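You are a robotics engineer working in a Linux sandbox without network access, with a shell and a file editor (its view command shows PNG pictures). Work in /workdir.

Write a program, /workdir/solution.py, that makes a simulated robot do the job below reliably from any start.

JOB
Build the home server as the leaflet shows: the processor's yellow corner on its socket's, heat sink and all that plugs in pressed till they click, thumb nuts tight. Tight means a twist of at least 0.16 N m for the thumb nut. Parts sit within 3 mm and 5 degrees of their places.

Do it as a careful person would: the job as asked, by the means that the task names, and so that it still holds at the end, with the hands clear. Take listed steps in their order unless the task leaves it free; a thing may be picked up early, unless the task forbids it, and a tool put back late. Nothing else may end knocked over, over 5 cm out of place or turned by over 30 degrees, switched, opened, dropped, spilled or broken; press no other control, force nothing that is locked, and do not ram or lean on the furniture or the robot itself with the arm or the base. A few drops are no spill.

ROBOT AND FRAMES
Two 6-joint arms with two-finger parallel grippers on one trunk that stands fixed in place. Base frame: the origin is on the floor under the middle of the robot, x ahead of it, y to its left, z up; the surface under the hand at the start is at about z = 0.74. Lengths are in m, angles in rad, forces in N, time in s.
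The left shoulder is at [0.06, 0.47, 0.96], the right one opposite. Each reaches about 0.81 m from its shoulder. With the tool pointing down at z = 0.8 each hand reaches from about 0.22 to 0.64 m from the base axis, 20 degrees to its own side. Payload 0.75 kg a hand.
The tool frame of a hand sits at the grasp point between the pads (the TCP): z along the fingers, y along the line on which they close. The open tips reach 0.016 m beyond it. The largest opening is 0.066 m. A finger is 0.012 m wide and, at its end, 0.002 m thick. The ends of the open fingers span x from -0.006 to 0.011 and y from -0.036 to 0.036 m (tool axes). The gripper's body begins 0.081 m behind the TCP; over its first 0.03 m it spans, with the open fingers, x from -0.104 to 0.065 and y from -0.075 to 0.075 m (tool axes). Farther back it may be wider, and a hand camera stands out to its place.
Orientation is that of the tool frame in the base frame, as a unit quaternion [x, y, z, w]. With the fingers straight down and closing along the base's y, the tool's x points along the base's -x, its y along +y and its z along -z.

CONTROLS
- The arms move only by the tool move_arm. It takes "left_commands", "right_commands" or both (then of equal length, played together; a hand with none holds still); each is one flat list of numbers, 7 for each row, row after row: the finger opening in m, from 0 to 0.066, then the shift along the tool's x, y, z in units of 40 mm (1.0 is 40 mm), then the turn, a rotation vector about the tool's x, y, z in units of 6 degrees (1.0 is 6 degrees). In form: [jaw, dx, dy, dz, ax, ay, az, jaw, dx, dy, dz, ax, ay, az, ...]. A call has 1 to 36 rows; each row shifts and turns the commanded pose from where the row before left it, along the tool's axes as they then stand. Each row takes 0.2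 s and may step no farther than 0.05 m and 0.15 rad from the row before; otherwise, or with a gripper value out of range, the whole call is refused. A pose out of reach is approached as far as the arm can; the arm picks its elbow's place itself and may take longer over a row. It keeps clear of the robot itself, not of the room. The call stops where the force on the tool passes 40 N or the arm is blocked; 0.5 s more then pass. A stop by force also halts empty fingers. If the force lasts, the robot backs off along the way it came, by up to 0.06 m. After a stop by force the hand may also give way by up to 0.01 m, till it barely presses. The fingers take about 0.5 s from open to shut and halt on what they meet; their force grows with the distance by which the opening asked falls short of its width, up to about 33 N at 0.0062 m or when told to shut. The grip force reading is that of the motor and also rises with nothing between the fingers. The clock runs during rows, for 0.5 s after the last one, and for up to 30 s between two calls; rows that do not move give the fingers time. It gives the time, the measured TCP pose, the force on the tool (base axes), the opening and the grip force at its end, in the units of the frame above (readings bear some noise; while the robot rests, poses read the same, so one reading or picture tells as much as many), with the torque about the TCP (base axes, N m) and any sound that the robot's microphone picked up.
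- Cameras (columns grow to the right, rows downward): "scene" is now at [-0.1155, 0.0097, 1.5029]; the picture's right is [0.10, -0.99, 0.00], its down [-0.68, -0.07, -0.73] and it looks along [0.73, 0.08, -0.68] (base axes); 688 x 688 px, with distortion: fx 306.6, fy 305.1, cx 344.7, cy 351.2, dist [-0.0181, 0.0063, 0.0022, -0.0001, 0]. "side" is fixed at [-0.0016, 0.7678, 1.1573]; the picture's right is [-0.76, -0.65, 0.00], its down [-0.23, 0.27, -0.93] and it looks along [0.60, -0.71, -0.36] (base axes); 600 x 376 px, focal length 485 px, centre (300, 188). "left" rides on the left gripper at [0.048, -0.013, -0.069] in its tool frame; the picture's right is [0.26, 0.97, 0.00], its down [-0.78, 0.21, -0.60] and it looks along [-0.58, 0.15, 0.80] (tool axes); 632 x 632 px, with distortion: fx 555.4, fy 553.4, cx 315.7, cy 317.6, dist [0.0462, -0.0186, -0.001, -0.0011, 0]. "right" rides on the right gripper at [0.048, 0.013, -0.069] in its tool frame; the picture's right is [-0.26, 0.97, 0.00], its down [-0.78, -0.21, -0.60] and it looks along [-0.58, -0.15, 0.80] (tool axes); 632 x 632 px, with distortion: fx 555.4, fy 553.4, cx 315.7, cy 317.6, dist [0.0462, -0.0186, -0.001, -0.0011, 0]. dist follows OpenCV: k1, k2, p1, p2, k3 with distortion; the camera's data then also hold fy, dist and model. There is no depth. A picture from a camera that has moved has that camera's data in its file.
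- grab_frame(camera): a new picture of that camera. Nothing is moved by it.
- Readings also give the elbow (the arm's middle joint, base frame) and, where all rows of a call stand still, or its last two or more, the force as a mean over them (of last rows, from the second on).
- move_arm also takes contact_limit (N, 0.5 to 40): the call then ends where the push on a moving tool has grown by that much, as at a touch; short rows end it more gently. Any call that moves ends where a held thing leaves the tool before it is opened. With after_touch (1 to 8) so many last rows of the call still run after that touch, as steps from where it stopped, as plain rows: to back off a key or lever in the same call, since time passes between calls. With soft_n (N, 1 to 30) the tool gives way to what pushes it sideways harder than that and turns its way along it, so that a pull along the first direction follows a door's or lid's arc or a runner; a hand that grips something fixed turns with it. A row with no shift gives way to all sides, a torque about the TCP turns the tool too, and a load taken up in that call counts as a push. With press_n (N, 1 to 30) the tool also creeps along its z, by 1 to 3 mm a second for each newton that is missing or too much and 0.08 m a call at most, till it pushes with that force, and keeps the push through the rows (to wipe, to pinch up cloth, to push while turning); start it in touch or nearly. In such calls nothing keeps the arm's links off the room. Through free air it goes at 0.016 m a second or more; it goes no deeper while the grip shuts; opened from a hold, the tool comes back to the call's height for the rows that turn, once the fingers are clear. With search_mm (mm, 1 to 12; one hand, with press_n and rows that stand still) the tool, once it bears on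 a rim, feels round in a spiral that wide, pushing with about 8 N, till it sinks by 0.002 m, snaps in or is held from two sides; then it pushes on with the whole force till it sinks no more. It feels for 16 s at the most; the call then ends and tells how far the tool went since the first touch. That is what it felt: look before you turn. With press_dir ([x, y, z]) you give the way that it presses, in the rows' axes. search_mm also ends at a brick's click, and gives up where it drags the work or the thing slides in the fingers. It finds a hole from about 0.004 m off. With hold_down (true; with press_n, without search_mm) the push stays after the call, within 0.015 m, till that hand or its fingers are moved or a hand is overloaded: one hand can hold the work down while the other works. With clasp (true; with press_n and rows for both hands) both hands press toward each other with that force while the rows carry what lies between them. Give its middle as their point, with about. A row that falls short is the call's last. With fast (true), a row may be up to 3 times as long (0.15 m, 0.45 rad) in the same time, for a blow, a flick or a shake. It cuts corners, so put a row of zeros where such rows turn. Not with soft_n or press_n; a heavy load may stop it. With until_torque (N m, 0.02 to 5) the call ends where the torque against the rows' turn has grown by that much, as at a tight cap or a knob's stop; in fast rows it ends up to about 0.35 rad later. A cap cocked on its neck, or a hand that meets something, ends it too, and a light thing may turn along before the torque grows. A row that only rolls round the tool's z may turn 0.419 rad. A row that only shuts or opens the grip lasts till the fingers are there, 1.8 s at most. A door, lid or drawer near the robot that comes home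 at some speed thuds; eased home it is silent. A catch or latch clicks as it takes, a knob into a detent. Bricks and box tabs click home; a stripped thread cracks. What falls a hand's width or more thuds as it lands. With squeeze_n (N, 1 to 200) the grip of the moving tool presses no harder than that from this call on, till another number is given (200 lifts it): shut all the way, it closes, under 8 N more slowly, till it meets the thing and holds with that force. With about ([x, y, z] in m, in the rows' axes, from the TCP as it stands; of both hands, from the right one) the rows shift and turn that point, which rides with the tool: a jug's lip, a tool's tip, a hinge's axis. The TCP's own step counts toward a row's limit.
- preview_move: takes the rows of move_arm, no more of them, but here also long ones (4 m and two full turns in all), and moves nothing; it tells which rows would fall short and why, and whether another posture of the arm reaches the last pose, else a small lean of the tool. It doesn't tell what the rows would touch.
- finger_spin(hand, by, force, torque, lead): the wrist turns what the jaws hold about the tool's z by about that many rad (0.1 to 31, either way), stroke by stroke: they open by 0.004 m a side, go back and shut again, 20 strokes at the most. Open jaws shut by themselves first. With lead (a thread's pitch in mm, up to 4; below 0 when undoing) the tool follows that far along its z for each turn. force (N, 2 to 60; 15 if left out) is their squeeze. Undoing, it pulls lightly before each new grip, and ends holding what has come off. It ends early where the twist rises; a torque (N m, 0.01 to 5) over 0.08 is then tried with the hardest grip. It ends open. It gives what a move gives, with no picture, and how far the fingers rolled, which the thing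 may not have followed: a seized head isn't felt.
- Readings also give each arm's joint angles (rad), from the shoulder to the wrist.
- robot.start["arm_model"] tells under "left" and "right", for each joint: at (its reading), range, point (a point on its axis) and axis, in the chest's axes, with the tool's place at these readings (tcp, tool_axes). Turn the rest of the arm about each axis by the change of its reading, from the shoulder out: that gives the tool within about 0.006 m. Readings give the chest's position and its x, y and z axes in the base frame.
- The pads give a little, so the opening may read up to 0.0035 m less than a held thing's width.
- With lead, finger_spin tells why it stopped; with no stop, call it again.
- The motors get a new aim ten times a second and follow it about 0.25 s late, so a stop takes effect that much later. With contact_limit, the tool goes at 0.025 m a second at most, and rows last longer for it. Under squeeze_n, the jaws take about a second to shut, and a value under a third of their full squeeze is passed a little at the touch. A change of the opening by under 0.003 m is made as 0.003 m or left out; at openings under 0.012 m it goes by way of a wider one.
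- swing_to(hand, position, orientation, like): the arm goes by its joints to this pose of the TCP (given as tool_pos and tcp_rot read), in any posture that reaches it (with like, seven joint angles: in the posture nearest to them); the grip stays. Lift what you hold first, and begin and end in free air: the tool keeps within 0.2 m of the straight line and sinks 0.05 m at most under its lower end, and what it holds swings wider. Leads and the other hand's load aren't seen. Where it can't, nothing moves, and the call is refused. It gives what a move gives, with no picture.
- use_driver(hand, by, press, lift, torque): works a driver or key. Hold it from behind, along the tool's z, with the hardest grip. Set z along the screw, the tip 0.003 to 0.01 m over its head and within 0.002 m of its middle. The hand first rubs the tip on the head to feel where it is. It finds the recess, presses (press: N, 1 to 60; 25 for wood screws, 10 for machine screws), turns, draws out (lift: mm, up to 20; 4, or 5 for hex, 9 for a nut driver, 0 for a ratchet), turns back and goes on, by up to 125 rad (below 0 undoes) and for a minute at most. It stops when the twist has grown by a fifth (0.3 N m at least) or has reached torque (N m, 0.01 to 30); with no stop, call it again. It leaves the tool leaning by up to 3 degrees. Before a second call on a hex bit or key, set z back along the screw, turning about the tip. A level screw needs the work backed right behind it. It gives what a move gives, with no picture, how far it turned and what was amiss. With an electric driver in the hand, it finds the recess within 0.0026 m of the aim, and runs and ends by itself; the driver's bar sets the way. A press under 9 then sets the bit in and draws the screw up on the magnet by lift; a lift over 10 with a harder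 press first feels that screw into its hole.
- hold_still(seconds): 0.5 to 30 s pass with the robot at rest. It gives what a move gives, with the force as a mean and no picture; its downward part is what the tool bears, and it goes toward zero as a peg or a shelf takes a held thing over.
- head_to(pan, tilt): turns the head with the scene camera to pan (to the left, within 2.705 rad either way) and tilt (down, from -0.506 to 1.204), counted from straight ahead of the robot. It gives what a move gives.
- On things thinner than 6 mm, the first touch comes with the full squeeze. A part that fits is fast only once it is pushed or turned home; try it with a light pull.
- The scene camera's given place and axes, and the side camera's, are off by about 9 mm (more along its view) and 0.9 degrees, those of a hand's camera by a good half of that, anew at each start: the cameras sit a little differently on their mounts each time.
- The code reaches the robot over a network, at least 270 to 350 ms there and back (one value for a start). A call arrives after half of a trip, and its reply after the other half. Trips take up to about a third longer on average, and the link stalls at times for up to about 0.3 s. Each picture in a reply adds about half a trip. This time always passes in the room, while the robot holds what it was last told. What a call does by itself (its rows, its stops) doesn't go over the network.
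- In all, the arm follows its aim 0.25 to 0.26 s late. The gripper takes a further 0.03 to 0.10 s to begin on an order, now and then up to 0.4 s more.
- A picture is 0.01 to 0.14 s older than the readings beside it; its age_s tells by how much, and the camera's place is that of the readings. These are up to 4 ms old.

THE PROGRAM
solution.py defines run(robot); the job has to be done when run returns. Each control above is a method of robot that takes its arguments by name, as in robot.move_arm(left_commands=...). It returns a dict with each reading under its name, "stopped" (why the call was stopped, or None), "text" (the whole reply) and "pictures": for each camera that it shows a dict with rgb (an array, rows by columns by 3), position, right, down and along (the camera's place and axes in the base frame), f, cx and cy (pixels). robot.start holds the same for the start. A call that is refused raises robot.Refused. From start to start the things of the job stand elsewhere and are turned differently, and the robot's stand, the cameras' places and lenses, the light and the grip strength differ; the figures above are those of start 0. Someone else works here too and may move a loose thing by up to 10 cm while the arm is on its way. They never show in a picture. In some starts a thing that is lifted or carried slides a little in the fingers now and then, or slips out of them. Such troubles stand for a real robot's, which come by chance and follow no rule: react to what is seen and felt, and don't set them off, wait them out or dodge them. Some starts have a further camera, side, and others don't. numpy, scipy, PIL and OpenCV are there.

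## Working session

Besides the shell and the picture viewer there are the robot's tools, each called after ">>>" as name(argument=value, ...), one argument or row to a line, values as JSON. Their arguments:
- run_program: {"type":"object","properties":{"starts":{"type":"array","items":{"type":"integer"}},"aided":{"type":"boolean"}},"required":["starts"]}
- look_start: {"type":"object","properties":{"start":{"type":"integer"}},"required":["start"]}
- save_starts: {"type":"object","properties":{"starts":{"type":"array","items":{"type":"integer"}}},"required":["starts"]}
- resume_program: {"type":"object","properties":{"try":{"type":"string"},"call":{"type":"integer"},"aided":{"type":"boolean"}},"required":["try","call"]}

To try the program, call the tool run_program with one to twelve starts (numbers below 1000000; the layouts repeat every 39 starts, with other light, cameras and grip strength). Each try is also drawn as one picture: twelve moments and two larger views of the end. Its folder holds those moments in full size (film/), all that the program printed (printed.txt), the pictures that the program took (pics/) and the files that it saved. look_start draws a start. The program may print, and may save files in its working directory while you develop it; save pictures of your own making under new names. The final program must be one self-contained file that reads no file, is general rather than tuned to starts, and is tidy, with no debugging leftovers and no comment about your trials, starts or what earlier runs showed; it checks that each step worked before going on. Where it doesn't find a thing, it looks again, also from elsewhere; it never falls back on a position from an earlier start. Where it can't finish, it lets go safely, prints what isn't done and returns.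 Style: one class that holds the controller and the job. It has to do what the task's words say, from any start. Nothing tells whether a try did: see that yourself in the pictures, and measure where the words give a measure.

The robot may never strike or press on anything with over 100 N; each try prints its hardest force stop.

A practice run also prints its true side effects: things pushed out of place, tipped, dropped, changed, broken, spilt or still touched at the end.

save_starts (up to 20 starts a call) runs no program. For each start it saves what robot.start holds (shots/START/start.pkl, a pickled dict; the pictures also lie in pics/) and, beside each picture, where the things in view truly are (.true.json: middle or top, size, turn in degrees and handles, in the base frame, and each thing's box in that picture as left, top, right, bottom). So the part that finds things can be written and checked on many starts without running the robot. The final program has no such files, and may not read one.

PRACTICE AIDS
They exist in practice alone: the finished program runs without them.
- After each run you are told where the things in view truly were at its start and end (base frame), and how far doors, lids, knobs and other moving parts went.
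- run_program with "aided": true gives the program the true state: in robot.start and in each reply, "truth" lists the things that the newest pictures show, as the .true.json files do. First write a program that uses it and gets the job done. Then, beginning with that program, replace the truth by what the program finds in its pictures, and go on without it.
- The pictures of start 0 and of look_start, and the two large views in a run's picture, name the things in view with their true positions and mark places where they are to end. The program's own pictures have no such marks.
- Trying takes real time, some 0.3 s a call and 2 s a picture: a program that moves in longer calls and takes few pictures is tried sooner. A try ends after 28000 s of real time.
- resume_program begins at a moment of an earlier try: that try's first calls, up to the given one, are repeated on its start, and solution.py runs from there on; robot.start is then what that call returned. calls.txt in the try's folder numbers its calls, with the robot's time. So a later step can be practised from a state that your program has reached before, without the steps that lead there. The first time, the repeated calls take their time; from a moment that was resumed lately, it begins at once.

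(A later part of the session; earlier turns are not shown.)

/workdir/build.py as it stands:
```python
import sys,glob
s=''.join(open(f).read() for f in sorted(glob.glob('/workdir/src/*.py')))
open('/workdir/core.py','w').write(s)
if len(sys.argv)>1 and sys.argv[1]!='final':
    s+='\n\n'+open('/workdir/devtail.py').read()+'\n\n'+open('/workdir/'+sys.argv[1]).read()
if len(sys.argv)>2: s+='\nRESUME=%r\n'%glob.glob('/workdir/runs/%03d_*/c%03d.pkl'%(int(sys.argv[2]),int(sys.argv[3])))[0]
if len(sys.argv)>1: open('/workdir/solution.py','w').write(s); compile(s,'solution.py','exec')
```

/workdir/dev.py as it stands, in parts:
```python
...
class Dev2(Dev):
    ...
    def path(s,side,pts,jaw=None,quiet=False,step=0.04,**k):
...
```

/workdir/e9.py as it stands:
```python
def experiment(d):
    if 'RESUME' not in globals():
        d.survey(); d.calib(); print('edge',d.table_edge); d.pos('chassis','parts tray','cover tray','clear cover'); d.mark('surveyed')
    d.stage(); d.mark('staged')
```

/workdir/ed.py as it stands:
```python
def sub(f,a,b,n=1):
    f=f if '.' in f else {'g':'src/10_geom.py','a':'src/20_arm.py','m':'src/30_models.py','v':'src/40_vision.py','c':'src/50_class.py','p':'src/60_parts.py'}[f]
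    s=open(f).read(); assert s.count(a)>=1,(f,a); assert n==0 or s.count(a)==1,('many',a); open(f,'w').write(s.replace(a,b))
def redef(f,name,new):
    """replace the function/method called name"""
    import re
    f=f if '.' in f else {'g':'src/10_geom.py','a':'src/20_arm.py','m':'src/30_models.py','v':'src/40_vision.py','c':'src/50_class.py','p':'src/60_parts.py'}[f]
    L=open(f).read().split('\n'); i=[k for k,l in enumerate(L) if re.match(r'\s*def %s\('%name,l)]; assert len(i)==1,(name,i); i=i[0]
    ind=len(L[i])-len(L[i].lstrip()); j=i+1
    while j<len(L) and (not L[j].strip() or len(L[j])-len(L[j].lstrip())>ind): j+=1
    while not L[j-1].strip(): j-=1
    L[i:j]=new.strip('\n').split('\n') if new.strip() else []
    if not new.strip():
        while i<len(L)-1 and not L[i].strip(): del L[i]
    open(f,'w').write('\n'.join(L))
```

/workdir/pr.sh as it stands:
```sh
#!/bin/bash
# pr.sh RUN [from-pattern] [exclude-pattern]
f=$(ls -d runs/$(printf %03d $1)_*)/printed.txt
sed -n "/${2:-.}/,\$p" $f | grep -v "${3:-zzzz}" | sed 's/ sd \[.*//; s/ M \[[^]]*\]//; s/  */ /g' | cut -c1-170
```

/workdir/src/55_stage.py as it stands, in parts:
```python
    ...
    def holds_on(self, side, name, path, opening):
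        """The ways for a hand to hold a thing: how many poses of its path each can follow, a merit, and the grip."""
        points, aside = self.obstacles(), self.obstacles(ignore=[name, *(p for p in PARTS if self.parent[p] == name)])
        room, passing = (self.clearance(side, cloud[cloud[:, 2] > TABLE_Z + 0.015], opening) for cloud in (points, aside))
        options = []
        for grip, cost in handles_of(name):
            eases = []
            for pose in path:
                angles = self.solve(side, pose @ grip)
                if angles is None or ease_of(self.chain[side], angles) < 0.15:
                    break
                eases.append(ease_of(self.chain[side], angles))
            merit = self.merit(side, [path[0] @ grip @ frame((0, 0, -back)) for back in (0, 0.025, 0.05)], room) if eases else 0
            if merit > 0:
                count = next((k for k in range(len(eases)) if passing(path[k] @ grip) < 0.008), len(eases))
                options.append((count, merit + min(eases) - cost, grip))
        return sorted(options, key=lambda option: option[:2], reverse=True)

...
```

```bash
cd /workdir && python3 - <<'EOF'
from ed import *
sub('src/55_stage.py','passing(path[k] @ grip) < 0.008','passing(path[k] @ grip) < 0.004')
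EOF
python3 build.py e9.py 26 36; ./pr.sh 26 | head -40
```

```text
[3 t5 r7] pic 1 scene chassis share 0.58 count 562 move [ 5.2 0.3 -9.3 0.0 0.5 -1.6]
[3 t5 r7] pic 1 scene chassis share 0.58 count 567 move [10.0 -5.2 -9.5 -0.1 0.4 6.5]
[3 t5 r7] pic 1 scene chassis share 0.32 count 313 move [ -7.3 11.9 -13.4 1.1 -1.2 4.2]
[3 t5 r8] pic 1 scene chassis share 0.58 count 562 move [ 0.8 -10.2 -9.1 0.2 0.5 -9.3]
[3 t5 r11] pic 1 scene parts tray share 0.57 count 354 move [ 3.0 -7.0 6.0 -0.0 0.0 1.2]
[3 t5 r11] pic 1 scene parts tray share 0.57 count 355 move [ 1.3 -27.6 5.7 -0.2 0.1 -4.0]
[3 t5 r12] pic 1 scene parts tray share 0.17 count 91 move [-0.7 -4.4 -0.9 -0.0 -0.2 -0.6]
[3 t5 r12] pic 1 scene parts tray share 0.57 count 353 move [ 5.8 28.1 6.1 -0.1 0.1 6.2]
[3 t5 r15] pic 1 scene cover tray share 0.78 count 323 move [-2.8 -2.9 1.7 0.3 -0.1 -0.8]
[3 t5 r15] pic 1 scene cover tray share 0.49 count 228 move [-0.8 -4.7 1.6 0.2 -0.2 1.4]
[3 t5 r15] pic 1 scene cover tray share 0.79 count 325 move [12.5 -8.2 0.8 0.4 -0.2 6.7]
[3 t5 r15] pic 1 scene cover tray share 0.78 count 325 move [38.4 -9.5 1.2 0.1 -0.2 -8.4]
[5 t21 r20] pic 2 left parts tray share 0.65 count 350 move [-17.7 7.3 -9.8 -1.5 3.4 -0.7]
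[7 t28 r23] pic 3 left parts tray share 0.71 count 378 move [-2.5 -3.6 0.1 0.4 -0.2 -0.0]
[9 t36 r27] pic 4 left parts tray share 0.66 count 374 move [ 1.9 -1.0 -0.3 -0.1 -0.1 0.1]
[11 t42 r29] pic 5 left parts tray share 0.64 count 330 move [ 1.2 4.8 -0.6 0.1 0.1 0.2]
[13 t46 r32] pic 6 left chassis share 0.72 count 476 move [-0.4 -2.3 2.0 0.1 0.0 -0.0]
[20 t59 r37] pic 7 right cover tray share 0.91 count 308 move [-35.0 5.9 10.5 -0.3 3.9 1.4]
[22 t64 r40] pic 8 right cover tray share 0.84 count 57 move [-1.8 6.7 -1.9 -0.2 0.3 -0.1]
[24 t72 r43] pic 9 right cover tray share 0.85 count 83 move [-1.8 0.4 0.2 0.2 0.2 -0.2]
[26 t77 r45] pic 10 right cover tray share 0.89 count 241 move [ 5.7 -9.6 -3.9 -0.5 -0.6 -0.6]
[28 t81 r48] pic 11 right chassis share 0.72 count 498 move [ 0.2 1.1 1.4 0.0 -0.1 0.2]
[35 t93 r52] pic 12 right cover tray share 0.90 count 366 move [ 1.0 0.6 -0.2 -0.0 0.0 0.0]
[35 t93 r52] pic 12 right clear cover share 0.11 count 66 move [ 1.1 -0.6 0.0 0.1 -0.1 0.0]
[35 t93 r52] pic 12 right clear cover share 0.27 count 157 move [ 5.5 -1.9 0.3 0.2 0.4 1.8]
[35 t93 r54] pic 12 right clear cover share 0.70 count 344 move [ 0.5 -2.2 1.1 0.2 -0.1 -3.5]
[35 t93 r54] pic 12 right clear cover share 0.69 count 337 move [-0.7 2.1 0.8 -0.2 0.0 4.2]
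[35 t93 r54] pic 12 right clear cover share 0.49 count 224 move [-1.9 -0.8 -1.2 2.0 0.9 0.6]
[35 t93 r55] pic 12 right clear cover share 0.31 count 131 move [-0.1 -8.5 -1.7 -3.1 0.4 -7.5]
left joints [ 0.2 0.2 -0.4 1.8 -2.6 0.7]
right joints [ 0.5 -0. 0.2 -3.7 0.2 1.6]
edge 0.3500000000000002
[36 t98 r56] POS chassis [ 483.8 -127.3 740.1] yaw 14.0 tilt 0.0
[36 t98 r56] POS parts tray [543.5 149.6 740.4] yaw -91.6 tilt 0.0
[36 t98 r56] POS cover tray [ 520.1 -419.3 739.3] yaw -88.6 tilt 0.0
[36 t98 r56] POS clear cover [ 459.1 -444.7 758.4] yaw -177.1 tilt 0.2
[36 t98 r56] MARK surveyed
[36 t98 r56] MARK shove parts tray
Traceback (most recent call last):
 File "solution.py", line 1550, in run
```

>>> resume_program(
  try="026_start27",
  call=36,
  aided=true,
)

```text
start 27: the program ran to its end; ended at 509 s after 191 calls; force stops 6, the hardest at 61 N; side effects: server chassis is still touched; picture: runs/027_start27/film.png
truly, at the start (base frame, m): server chassis middle [0.481, -0.119, 0.81], turned 15.0 degrees; processor middle [0.54, 0.073, 0.758], turned -91.0 degrees; spacer tube middle [0.625, -0.316, 0.803], turned -88.0 degrees; spacer tube middle [0.627, -0.376, 0.803], turned -88.0 degrees; spacer tube middle [0.629, -0.436, 0.803], turned -88.0 degrees; spacer tube middle [0.631, -0.496, 0.803], turned -88.0 degrees; clear cover middle [0.46, -0.436, 0.771], turned -176.0 degrees; heat sink middle [0.443, 0.23, 0.759], turned -91.0 degrees; memory module middle [0.543, 0.253, 0.762], turned -91.0 degrees; memory module middle [0.543, 0.213, 0.762], turned -91.0 degrees; boot stick middle [0.635, 0.072, 0.765], turned -91.0 degrees; network card middle [0.542, 0.173, 0.775], turned -91.0 degrees; controller card middle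 [0.541, 0.133, 0.777], turned -91.0 degrees; red drive middle [0.637, 0.172, 0.797], turned -91.0 degrees; yellow drive middle [0.638, 0.252, 0.797], turned -91.0 degrees; blue drive middle [0.636, 0.132, 0.797], turned -91.0 degrees
truly, at the end (base frame, m): server chassis middle [0.323, 0.007, 0.802], turned -44.0 degrees; processor middle [0.54, 0.243, 0.758], turned -90.0 degrees; spacer tube middle [0.625, -0.316, 0.803], turned -88.0 degrees; spacer tube middle [0.627, -0.376, 0.803], turned -88.0 degrees; spacer tube middle [0.629, -0.436, 0.803], turned -88.0 degrees; spacer tube middle [0.631, -0.496, 0.803], turned -88.0 degrees; clear cover middle [0.46, -0.436, 0.771], turned -176.0 degrees; heat sink middle [0.441, 0.4, 0.759], turned -90.0 degrees; memory module middle [0.541, 0.424, 0.762], turned -91.0 degrees; memory module middle [0.541, 0.384, 0.762], turned -91.0 degrees; boot stick middle [0.635, 0.243, 0.765], turned -91.0 degrees; network card middle [0.541, 0.344, 0.775], turned -90.0 degrees; controller card middle [0.54, 0.303, 0.777], turned -91.0 degrees; red drive middle [0.635, 0.343, 0.797], turned -91.0 degrees; yellow drive middle [0.636, 0.423, 0.797], turned -91.0 degrees; blue drive middle [0.635, 0.303, 0.797], turned -91.0 degrees
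 chassis share 0.17 count 1 move [-0.7  2.1 -0.3 -0.0  0.0  1.0] sd [4.1 3.1 1.3 0.1 0.2 1.6]
[224 t503 r252]  pic 37 left  chassis share 0.42 count 4 move [-11.3  -4.2   0.5  -0.1   0.0   6.3] sd [3.7 2.9 1.3 0.1 0.2 1.6]
[224 t503 r252]  pic 37 left  chassis share 0.32 count 7 move [-7.3 -3.9 -0.0 -0.0  0.1 -0.1] sd [1.4 0.4 1.2 0.1 0.1 0.3]
[224 t503 r253]  pic 37 left  chassis share 0.16 count 6 move [-0.2  3.9  0.2  0.2 -0.2 -0.0] sd [0.8 1.4 0.4 0.1 0.1 0.7]
[227 t509 r256]  pic 38 right chassis share 0.32 count 19 move [ 1.1 -6.9  0.5 -0.1 -0.1 -2.7] sd [0.2 0.5 0.3 0.1 0.1 0.4]
[227 t509 r256]  pic 38 right chassis share 0.31 count 19 move [  1.8 -13.9  -0.6  -0.1   0.0  -2.8] sd [0.2 0.4 0.3 0.1 0.1 0.2]
[227 t509 r257]  pic 38 right chassis share 0.13 count 41 move [ 3.3 -3.3 -0.2 -0.1 -0.3  3.6] sd [0.2 0.3 0.2 0.1 0.1 0.1]
[227 t509 r258]  pic 38 right chassis share 0.14 count 40 move [-1.0 -3.7  2.1 -0.0  0.2  4.1] sd [0.2 0.3 0.3 0.1 0.1 0.1]
[227 t509 r258]  pic 38 right chassis share 0.12 count 12 move [-1.3 -0.8  1.2 -0.0 -0.0 -1.5] sd [1.8 1.5 0.9 0.1 0.1 0.6]
[227 t509 r258]  pic 38 right chassis share 0.10 count 33 move [-5.7 -1.3  0.8  0.0  0.1 -2.9] sd [0.2 0.3 0.2 0.1 0.1 0.1]
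Traceback (most recent call last):
  File "solution.py", line 1550, in run
    try: experiment(d)
         ~~~~~~~~~~^^^
  File "solution.py", line 1579, in experiment
    d.stage(); d.mark('staged')
    ~~~~~~~^^
  File "solution.py", line 1331, in stage
    self.slide("chassis", work, 0.008, 3 * DEG)
    ~~~~~~~~~~^^^^^^^^^^^^^^^^^^^^^^^^^^^^^^^^^
  File "solution.py", line 1308, in slide
    self.shove(name, goal)
    ~~~~~~~~~~^^^^^^^^^^^^
  File "solution.py", line 1529, in shove
    s.mark('shove '+name); s.__dict__.pop('hauled',0); super().shove(name,goal); s.pos(name)
                                                       ~~~~~~~~~~~~~^^^^^^^^^^^
  File "solution.py", line 1299, in shove
    self.park(side)
    ~~~~~~~~~^^^^^^
  File "solution.py", line 1136, in park
    self.travel(side, frame((0.36, 0.36 if side == "left" else -0.36, TABLE_Z + 0.31), DOWN))
    ~~~~~~~~~~~^^^^^^^^^^^^^^^^^^^^^^^^^^^^^^^^^^^^^^^^^^^^^^^^^^^^^^^^^^^^^^^^^^^^^^^^^^^^^^
  File "solution.py", line 1519, in travel
    t=time.time(); r=super().travel(side,goal)
                     ~~~~~~~~~~~~~~^^^^^^^^^^^
  File "solution.py", line 1128, in travel
    raise Trouble(f"the {side} hand has no clear way")
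<run_path>.Trouble: the right hand has no clear way
[227 t509 r259] end
```

```bash
cd /workdir && ls && wc -l src/*.py devtail.py && cat src/10_geom.py src/20_arm.py
```

```text
Ts4.pkl
__pycache__
a10.py
a11.py
a12.py
a7.pkl
a7.py
a8.pkl
a8.py
a9.py
build.py
cal35.pkl
ch.pkl
core.py
dev.py
devtail.py
e1.py
e2.py
e3.py
e4.py
e5.py
e6.py
e7.py
e8.py
e9.py
ed.py
g1.py
g2.py
g3.py
h1.py
k1.py
k2.py
k3.py
lg.py
m1.py
m2.py
m3.py
m4.py
m5.py
old
pics
pl.py
pr.sh
runs
shots
solution.py
src
start0
t1.py
t2.py
tools.py
tr.pkl
v
  103 src/10_geom.py
   73 src/20_arm.py
  228 src/30_models.py
  304 src/40_vision.py
  451 src/50_class.py
  172 src/55_stage.py
  133 src/60_parts.py
  107 devtail.py
 1571 total
"""Builds the home server: finds the parts by matching edge models to the pictures, and fits them one by one."""
import itertools

import cv2
import numpy as np
from scipy.spatial.transform import Rotation

MM = 0.001
DEG = np.pi / 180
UNITS = np.array([MM] * 3 + [DEG] * 3)
UP = np.array([0.0, 0.0, 1.0])
DOWN = np.diag([-1.0, 1.0, -1.0])
TABLE_Z = 0.74
SIDES = ("left", "right")


# ---------------------------------------------------------------- poses

def spin(vector):
    return cv2.Rodrigues(np.asarray(vector, float))[0]


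def rot(axis, angle):
    return spin(np.eye(3)["xyz".index(axis)] * angle)


def rotvec(matrix):
    return Rotation.from_matrix(matrix).as_rotvec()


def frame(place=(0, 0, 0), axes=None):
    pose = np.eye(4)
    pose[:3, 3] = place
    if axes is not None:
        pose[:3, :3] = axes
    return pose


def twist(six):
    return frame(six[:3], spin(six[3:]))


def untwist(pose):
    return np.r_[pose[:3, 3], rotvec(pose[:3, :3])]


def inv(pose):
    return frame(-pose[:3, :3].T @ pose[:3, 3], pose[:3, :3].T)


def adjoint(pose):
    """Takes a small twist from the frame that pose describes to the frame that pose is given in."""
    axes = pose[:3, :3]
    return np.block([[axes, np.cross(pose[:3, 3], axes.T).T], [np.zeros((3, 3)), axes]])


def carry(pose, points):
    return np.asarray(points, float) @ pose[:3, :3].T + pose[:3, 3]


def shifted(pose, by):
    return frame(pose[:3, 3] + by, pose[:3, :3])


def raised(pose, by):
    return shifted(pose, UP * by)


def apart(goal, pose):
    """The shift and turn (base axes) that lead from pose to goal."""
    return np.r_[goal[:3, 3] - pose[:3, 3], rotvec(goal[:3, :3] @ pose[:3, :3].T)]


def between(start, end, share):
    step = apart(end, start) * share
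    return frame(start[:3, 3] + step[:3], spin(step[3:]) @ start[:3, :3])


def yaw_of(pose):
    return np.arctan2(pose[1, 0], pose[0, 0])


def lying(x, y, yaw, z=TABLE_Z):
    return frame((x, y, z), rot("z", yaw))


def wrap(angle, period=2 * np.pi):
    return (angle + period / 2) % period - period / 2


def norm(vector):
    return float(np.linalg.norm(vector))


def other(side):
    return SIDES[1 - SIDES.index(side)]


def spread_of(sigmas):
    """The covariance of a twist from its six standard errors in mm and degrees."""
    return np.diag((np.array(sigmas, float) * UNITS) ** 2)


# ---------------------------------------------------------------- the arms' geometry

JOINTS = [0, 1, 3, 4, 5, 6]
STRAIGHTEST_ELBOW = 0.48
FLATTEST_WRIST = 0.3


def links_of(chain, angles):
    """The pose of the link after each joint, counted from where it is at the angles "at"."""
    link, links = np.eye(4), []
    for point, axis, angle in zip(chain["point"], chain["axis"], angles - chain["at"]):
        turn = spin(axis * angle)
        link = link @ frame(point - turn @ point, turn)
        links.append(link)
    return links


def chain_of(model, chest):
    """An arm's six axes and its tool in the base frame, with the wrist's three joints at zero."""
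    axes = np.array(model["axis"])[JOINTS]
    chain = {"at": np.array(model["at"])[JOINTS], "point": np.array(model["point"])[JOINTS] + chest,
             "axis": axes / np.linalg.norm(axes, axis=1)[:, None]}
    tool = frame(np.array(model["tcp"]) + chest, Rotation.from_matrix(np.array(model["tool_axes"]).T).as_matrix())
    at = np.r_[chain["at"][:3], 0, 0, 0]
    links = links_of(chain, at)
    limits = np.array(model["range"])[JOINTS] + [0.07, -0.07]
    limits[2, 0], limits[3], limits[4, 0] = STRAIGHTEST_ELBOW, (-2.0, 2.0), FLATTEST_WRIST
    return {"at": at, "limits": limits, "tool": links[-1] @ tool,
            "point": np.array([carry(link, point) for link, point in zip(links, chain["point"])]),
            "axis": np.array([link[:3, :3] @ axis for link, axis in zip(links, chain["axis"])])}


def forward(chain, angles):
    return links_of(chain, angles)[-1] @ chain["tool"]


def jacobian(chain, angles):
    """The tool's shift and turn (base axes) with each joint."""
    links = np.array(links_of(chain, angles))
    axes = np.einsum("jab,jb->ja", links[:, :3, :3], chain["axis"])
    points = np.einsum("jab,jb->ja", links[:, :3, :3], chain["point"]) + links[:, :3, 3]
    return np.r_[np.cross(axes, (links[-1] @ chain["tool"])[:3, 3] - points).T, axes.T]


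def inverse(chain, goal):
    """The joint angles (elbow up, wrist bent down) that put the tool at goal, or None if it is out of reach."""
    shoulder, elbow, wrist = chain["point"][[1, 2, 4]]
    ahead = np.cross(chain["axis"][1], UP)
    upper, lower = (complex(link @ ahead, link[2]) for link in (elbow - shoulder, wrist - elbow))
    aim = carry(goal @ inv(chain["tool"]), wrist) - shoulder
    span = complex(np.hypot(aim[0], aim[1]), aim[2])
    bend = (abs(upper) ** 2 + abs(span) ** 2 - abs(lower) ** 2) / (2 * abs(upper) * abs(span))
    if abs(bend) >= 1:
        return None
    new_upper = span / abs(span) * abs(upper) * np.exp(1j * np.arccos(bend))
    swing = wrap(np.arctan2(aim[1], aim[0]) - np.arctan2(ahead[1], ahead[0]))
    lean, dip = np.angle(upper / new_upper), np.angle(lower / (span - new_upper))
    roll, pitch = chain["axis"][3], chain["axis"][4]
    basis = np.c_[roll, pitch, np.cross(roll, pitch)]
    forearm = rot("z", swing) @ spin(chain["axis"][1] * dip)
    rest = basis.T @ forearm.T @ goal[:3, :3] @ chain["tool"][:3, :3].T @ basis
    angles = chain["at"] + [swing * chain["axis"][0, 2], lean, dip - lean, np.arctan2(rest[1, 0], -rest[2, 0]),
                            np.arccos(np.clip(rest[0, 0], -1, 1)), np.arctan2(rest[0, 1], rest[0, 2])]
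    inside = (angles > chain["limits"][:, 0]).all() and (angles < chain["limits"][:, 1]).all()
    return angles if inside else None


def ease_of(chain, angles):
    """From 0 for a posture at a joint's limit to 1 for one that is well inside them all."""
    room = np.minimum(angles - chain["limits"][:, 0], chain["limits"][:, 1] - angles)
    return float(np.clip(room / [0.2, 0.2, 0.45, 0.8, 0.35, 0.2], 0, 1).min())
```

```bash
cd /workdir && cat src/30_models.py
```

```text
# ---------------------------------------------------------------- the things' shapes (mm; X right, Y away, Z up)

TABLE, WOOD, HOLDER = (135, 150, 155), (190, 165, 115), (170, 145, 100)
BLACK, GREY, GOLD, GLASS = (42, 44, 46), (75, 75, 80), (190, 150, 50), (140, 135, 108)
COPPER, SHINY = (195, 120, 60), (np.nan,) * 3
SIGNS = (-1, 1)
POSTS = [(-102, 82), (102, 82), (-102, -82), (102, -82)]
SOCKET = (-52, -40)


def block(x, y, z, colour, trust=1.0, is_round=False):
    return {"low": np.array([min(x), min(y), min(z)], float), "high": np.array([max(x), max(y), max(z)], float),
            "colour": colour, "trust": trust, "round": is_round, "shade": 0.62}


def slab(x, y, half_x, half_y, z, colour, trust=1.0):
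    return block((x - half_x, x + half_x), (y - half_y, y + half_y), z, colour, trust)


def rod(x, y, radius, z, colour, trust=1.0):
    return block((x - radius, x + radius), (y - radius, y + radius), z, colour, trust, True)


def moved(blocks, by):
    return [{**b, "low": b["low"] + by, "high": b["high"] + by} for b in blocks]


def guides(x, y, half_x, half_y, depth, wall, z, colour, trust=1.0):
    """The two U-shaped guides that take a card's ends."""
    blocks = []
    for end in SIGNS:
        outer = y + end * half_y
        blocks.append(block((x - half_x, x + half_x), (outer, outer - end * wall), z, colour, trust))
        blocks += [block((x + s * half_x, x + s * (half_x - wall)), (outer, outer - end * depth), z, colour, trust)
                   for s in SIGNS]
    return blocks


def card(thick, long, tall, tongue, colour, tray, slot, mouth):
    half = long / 2
    blocks = [slab(0, 0, thick / 2, half, (5.8, tall), colour), block((-0.9, 0.9), tongue, (0, 5.8), GOLD, 0.4),
              block((-thick / 2 - 0.1, thick / 2 + 0.1), (-half - 0.1, 8.5 - half), (tall - 8.5, tall + 0.1), GREY)]
    return {"kind": "card", "blocks": blocks, "size": (thick, long, tall), "on": "parts tray",
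            "home": (*tray, 5), "seat": (*slot, 16.5), "mouth": mouth, "entry": mouth - 21.5}


def tube(number):
    return {"kind": "tube", "size": (14, 14, 118), "on": "cover tray", "home": (-90 + 60 * number, 108, 4),
            "blocks": [rod(0, 0, 7.1, (0, 118), (60, 60, 62)), rod(0, 0, 3.4, (117, 118.05), (10, 10, 10))],
            "seat": (*POSTS[number], 8), "entry": 132}


def nut(number):
    return {"kind": "nut", "size": (24, 24, 14), "on": "parts tray",
            "home": (25 + 60 * (number % 2), -60 - 55 * (number // 2), 4),
            "blocks": [rod(0, 0, 12.1, (0, 13.8), (170, 135, 35)), rod(0, 0, 3, (13, 13.85), (50, 38, 8))],
            "seat": (*POSTS[number], 130), "entry": 10}


PARTS = {
    "processor": {
        "kind": "processor", "size": (36, 36, 4), "on": "parts tray", "home": (85, 5, 16), "seat": (*SOCKET, 21),
        "entry": 3, "blocks": [slab(0, 0, 18, 18, (0, 4), (150, 155, 160))]},
    "heat sink": {
        "kind": "heat sink", "size": (50, 50, 30), "on": "parts tray", "home": (-70, -95, 4), "seat": (*SOCKET, 26),
        "entry": 11,
        "blocks": [slab(0, 0, 25, 25, (0, 5), (60, 36, 18)), slab(0, 0, 38, 7, (0, 4), COPPER, 2),
                   *(rod(s * 32, 0, 2.8, (3, 4.05), (70, 70, 45), 2) for s in SIGNS),
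                   *({**slab(3.5 * k, 0, 0.5, 25, (5, 30), COPPER, 1 if abs(k) == 7 else 0.15), "shade": 0.3}
                     for k in range(-7, 8))]},
    "first memory module": card(5, 68, 35, (-29, 29), (110, 70, 150), (-95, 5), (8, -40), 32),
    "second memory module": card(5, 68, 35, (-29, 29), (110, 70, 150), (-55, 5), (35, -40), 32),
    "controller card": card(5, 62, 65, (-26, -4), (205, 208, 200), (25, 5), (72, 41), 36),
    "network card": card(5, 62, 60, (-26, -4), (55, 140, 140), (-15, 5), (64, -40), 36),
    "boot stick": {
        "kind": "stick", "size": (8, 18, 41), "on": "parts tray", "home": (85, 100, 4.5), "seat": (-76, 41, 16.5),
        "entry": 7.5,
        "blocks": [slab(0, 0, 3.9, 8.9, (8, 41), (215, 120, 55)), slab(0, 0, 1.5, 4.3, (0, 8), SHINY, 0.4)]},
    "grey drive": card(7, 70, 105, (-29, 4), (165, 168, 172), (-55, 100), (39, 41), 52),
    "blue drive": card(7, 70, 105, (-29, 4), (70, 100, 185), (25, 100), (11, 41), 52),
    "yellow drive": card(7, 70, 105, (-29, 4), (215, 185, 55), (-95, 100), (-17, 41), 52),
    "red drive": card(7, 70, 105, (-29, 4), (190, 70, 70), (-15, 100), (-45, 41), 52),
    **{f"spacer tube {k + 1}": tube(k) for k in range(4)},
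    "clear cover": {
        "kind": "cover", "size": (230, 190, 26), "on": "cover tray", "home": (0, -40, 18), "seat": (0, 0, 126),
        "entry": 14,
        "blocks": [slab(0, 0, 115, 95, (3.7, 4), GLASS), slab(0, 0, 34, 6.4, (4, 26), SHINY),
                   *(rod(x, y, 3.9, (3, 4.05), SHINY) for x, y in POSTS)]},
    **{f"thumb nut {k + 1}": nut(k) for k in range(4)},
}
CARDS = [part for part in PARTS.values() if part["kind"] == "card"]


def chassis_blocks():
    x, y = SOCKET
    blocks = [slab(0, 0, 115, 95, (0, 8), GREY), slab(0, 0, 93, 83, (14, 16.1), (60, 135, 90)),
              slab(x, y, 21.5, 21.5, (16, 21), GREY), slab(-76, 41, 4.6, 7.6, (16, 24.2), SHINY, 0.5)]
    blocks += [rod(*post, 2.9, (8, 140), SHINY, 0.6) for post in POSTS]
    blocks += [rod(x + s * 32, y, 2, (16, 37), SHINY, 0.5) for s in SIGNS]
    for s, t in itertools.product(SIGNS, SIGNS):
        blocks += [block((x + s * 21.5, x + s * a), (y + t * 21.5, y + t * b), (21, 24), GREY)
                   for a, b in ((19.4, 11), (11, 19.4))]
    for part in CARDS:
        (thick, long, _), (x, y, _) = part["size"], part["seat"]
        blocks += guides(x, y, thick / 2 + 3.3, long / 2 + 3.35, 7, 2, (16, part["mouth"]), BLACK)
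        blocks.append(slab(x, y, thick / 2 + 0.3, long / 2 + 1, (16, 22), BLACK))
    return blocks


def tray_blocks():
    return [slab(0, 0, 128, 148, (0, 4), WOOD, 0),
            *(slab(s * 128.25, 0, 1.75, 144, (0, 12), WOOD, 0.5) for s in SIGNS),
            *(slab(0, s * 148.25, 124, 1.75, (0, 12), WOOD, 0.5) for s in SIGNS)]


def holder_blocks():
    blocks = [slab(85, 5, 14, 14, (4, 16), HOLDER, 0.2), slab(85, 100, 7, 11, (4, 12), HOLDER, 0.2)]
    for part in CARDS:
        (thick, long, _), (x, y, _) = part["size"], part["home"]
        blocks += guides(x, y, thick / 2 + 5, long / 2 + 5, 10, 4.6, (4, 23.7), HOLDER, 0.5)
    return blocks


SHAPES = {"chassis": chassis_blocks(), "parts tray": tray_blocks() + holder_blocks(),
          "cover tray": tray_blocks() + [slab(0, -40 + s * 50, 100, 5, (4, 18), WOOD, 0.3) for s in SIGNS],
          **{name: part["blocks"] for name, part in PARTS.items()}}

STAND = [block((100, 190), (-400, 400), (780, 835), GREY)]

# A finger's sections, from the tip back: z, x from, x to, and how far its two faces lie outside the opening.
FINGER = np.array([(16, -0.2, 7.8, 0, 1.8), (-36, -26, 18.5, 4, 24), (-42, -28, 24, 4.5, 25),
                   (-47, -29, 27, 5, 25), (-52, -29, 28, 5.5, 25), (-57, -25, 24, 6, 25)])


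def hand_blocks(side, gap):
    """The gripper, its two cameras and the wrist in the tool's frame, with the fingers gap (m) apart."""
    blocks = [block((-29, 23), (-75, 75), (-75, -96), GREY, 0), block((-35, 33), (-75, 75), (-96, -101), GREY, 0),
              slab(44, -16 if side == "left" else 16, 23, 17, (-70, -95), GREY, 0),
              block((-108, -30), (-22, 22), (-96, -136), GREY, 0), slab(-3, 0, 33, 30, (-101, -230), GREY, 0)]
    for front, back in itertools.pairwise((16, 11, 5, -3, -12, -24, -40, -75)):
        low, high, _, thick = (np.interp(-max(back, -52), -FINGER[:, 0], column) for column in FINGER[:, 1:].T)
        blocks += [block((low, high), (s * gap / MM / 2, s * (gap / MM / 2 + thick)), (front, back), GREY, 0)
                   for s in SIGNS]
    return blocks


def bounds(blocks):
    return np.array([b["low"] for b in blocks]) * MM, np.array([b["high"] for b in blocks]) * MM


def skin(blocks, spacing=6.0):
    """Points on the blocks' sides and tops."""
    points = []
    for b in blocks:
        counts = np.maximum(np.ceil((b["high"] - b["low"]) / spacing).astype(int), 1) + 1
        share = np.stack(np.meshgrid(*(np.linspace(0, 1, n) for n in counts)), -1).reshape(-1, 3)
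        share = share[(share[:, :2] % 1 == 0).any(1) | (share[:, 2] == 1)]
        if b["round"]:
            away = share[:, :2] - 0.5
            share[:, :2] = 0.5 + away * np.minimum(1, 0.5 / np.maximum(np.linalg.norm(away, axis=1), 1e-6))[:, None]
        points.append(b["low"] + share * (b["high"] - b["low"]))
    points = np.concatenate(points)
    return points[np.unique(np.round(points / 2), axis=0, return_index=True)[1]] * MM


def room_around(boxes, pose, points, far=0.03):
    """How far (up to far) the points are from the boxes and the boxes' corners from the table; negative inside."""
    low, high = boxes
    lowest = pose[2, 3] + np.minimum(low * pose[2, :3], high * pose[2, :3]).sum(1).min()
    near = carry(inv(pose), points[points[:, 2] > lowest - far]).astype(np.float32)
    near = near[((near > low.min(0) - far) & (near < high.max(0) + far)).all(1)][:, None]
    if not len(near):
        return min(far, lowest - TABLE_Z)
    outside = np.maximum(low.astype(np.float32) - near, near - high.astype(np.float32))
    distance = np.sqrt((np.maximum(outside, 0) ** 2).sum(2)) + np.minimum(outside.max(2), 0)
    return min(far, lowest - TABLE_Z, float(distance.min()))


def grip_at(point, heading, tilt):
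    """The tool's pose with the middle of its tips' ends at point (mm), leaning by tilt towards heading (degrees)."""
    axes = rot("z", heading * DEG) @ rot("y", -tilt * DEG) @ DOWN
    return frame((np.array(point, float) - axes @ (3, 0, 16)) * MM, axes)


def grips_of(name):
    """The ways to hold a part: the tool's pose in its frame, the width between the pads, and a cost."""
    kind, (across, long, tall) = PARTS[name]["kind"], PARTS[name]["size"]
    grips = []
    if kind == "card":
        depth = 17 if tall < 40 else 22
        for heading, tilt, along in itertools.product((90, -90), range(0, 41, 8), (-12, -6, 0, 6, 12)):
            ahead = along + np.sign(heading) * depth / 2 * np.tan(tilt * DEG)
            grips.append((grip_at((0, ahead, tall - depth), heading, tilt), across, tilt / 60 + abs(along) / 50))
    elif kind == "tube":
        for tilt in range(0, 61, 6):
            ahead = 9 * np.sin(tilt * DEG) + 4 * (tilt > 0)
            grips.append((grip_at((ahead, 0, tall - 25 + tilt / 8), 0, tilt), across, tilt / 120))
    elif kind == "cover":
        grips = [(grip_at((8 * np.tan(tilt * DEG), 0, 8), 0, tilt), 12.8, tilt / 60) for tilt in range(0, 37, 6)]
    elif kind == "nut":
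        grips = [(frame((0, 0, 0.0185), DOWN), across, 0)]
    else:
        low = {"processor": 0.0, "heat sink": 12, "stick": 24}[kind]
        for heading, tilt in itertools.product((0, 90, 180, 270), range(0, 25, 6)):
            width = across if heading % 180 else long
            grips.append((grip_at((0, 0, low + 4 * np.sin(tilt * DEG)), heading, tilt), width, tilt / 60))
    return [(pose, width * MM, cost) for pose, width, cost in grips]


def handles_of(name):
    """The ways to hold the chassis by a post, or a tray by its outer rim, so as to slide it; each with a cost."""
    if name != "chassis":
        across = 128.25 * (-1 if name == "parts tray" else 1)
        return [(grip_at((across, along, 6 + 4 * np.sin(tilt * DEG)), heading, tilt), abs(along - 10) / 70 + tilt / 90)
                for along, heading, tilt in itertools.product(range(-80, 101, 10), (90, -90), (0, 15, 30))]
    grips = []
    for (x, y), heading, tilt in itertools.product(POSTS, range(0, 360, 20), (0, 25, 40, 55)):
        ahead = rot("z", heading * DEG)[:, 0] * (9 * np.sin(tilt * DEG) + 2 * (tilt > 0))
        grips.append((grip_at(ahead + (x, y, 58 - tilt / 4), heading, tilt), abs(tilt - 25) / 100))
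    return grips


def turns_of(name):
    """The turns about its upright axis that leave a part the same."""
    count = {"tube": 24, "nut": 12, "cover": 2}.get(PARTS[name]["kind"], 1) if name in PARTS else 1
    return [frame(axes=rot("z", 2 * np.pi * k / count)) for k in range(count)]
```

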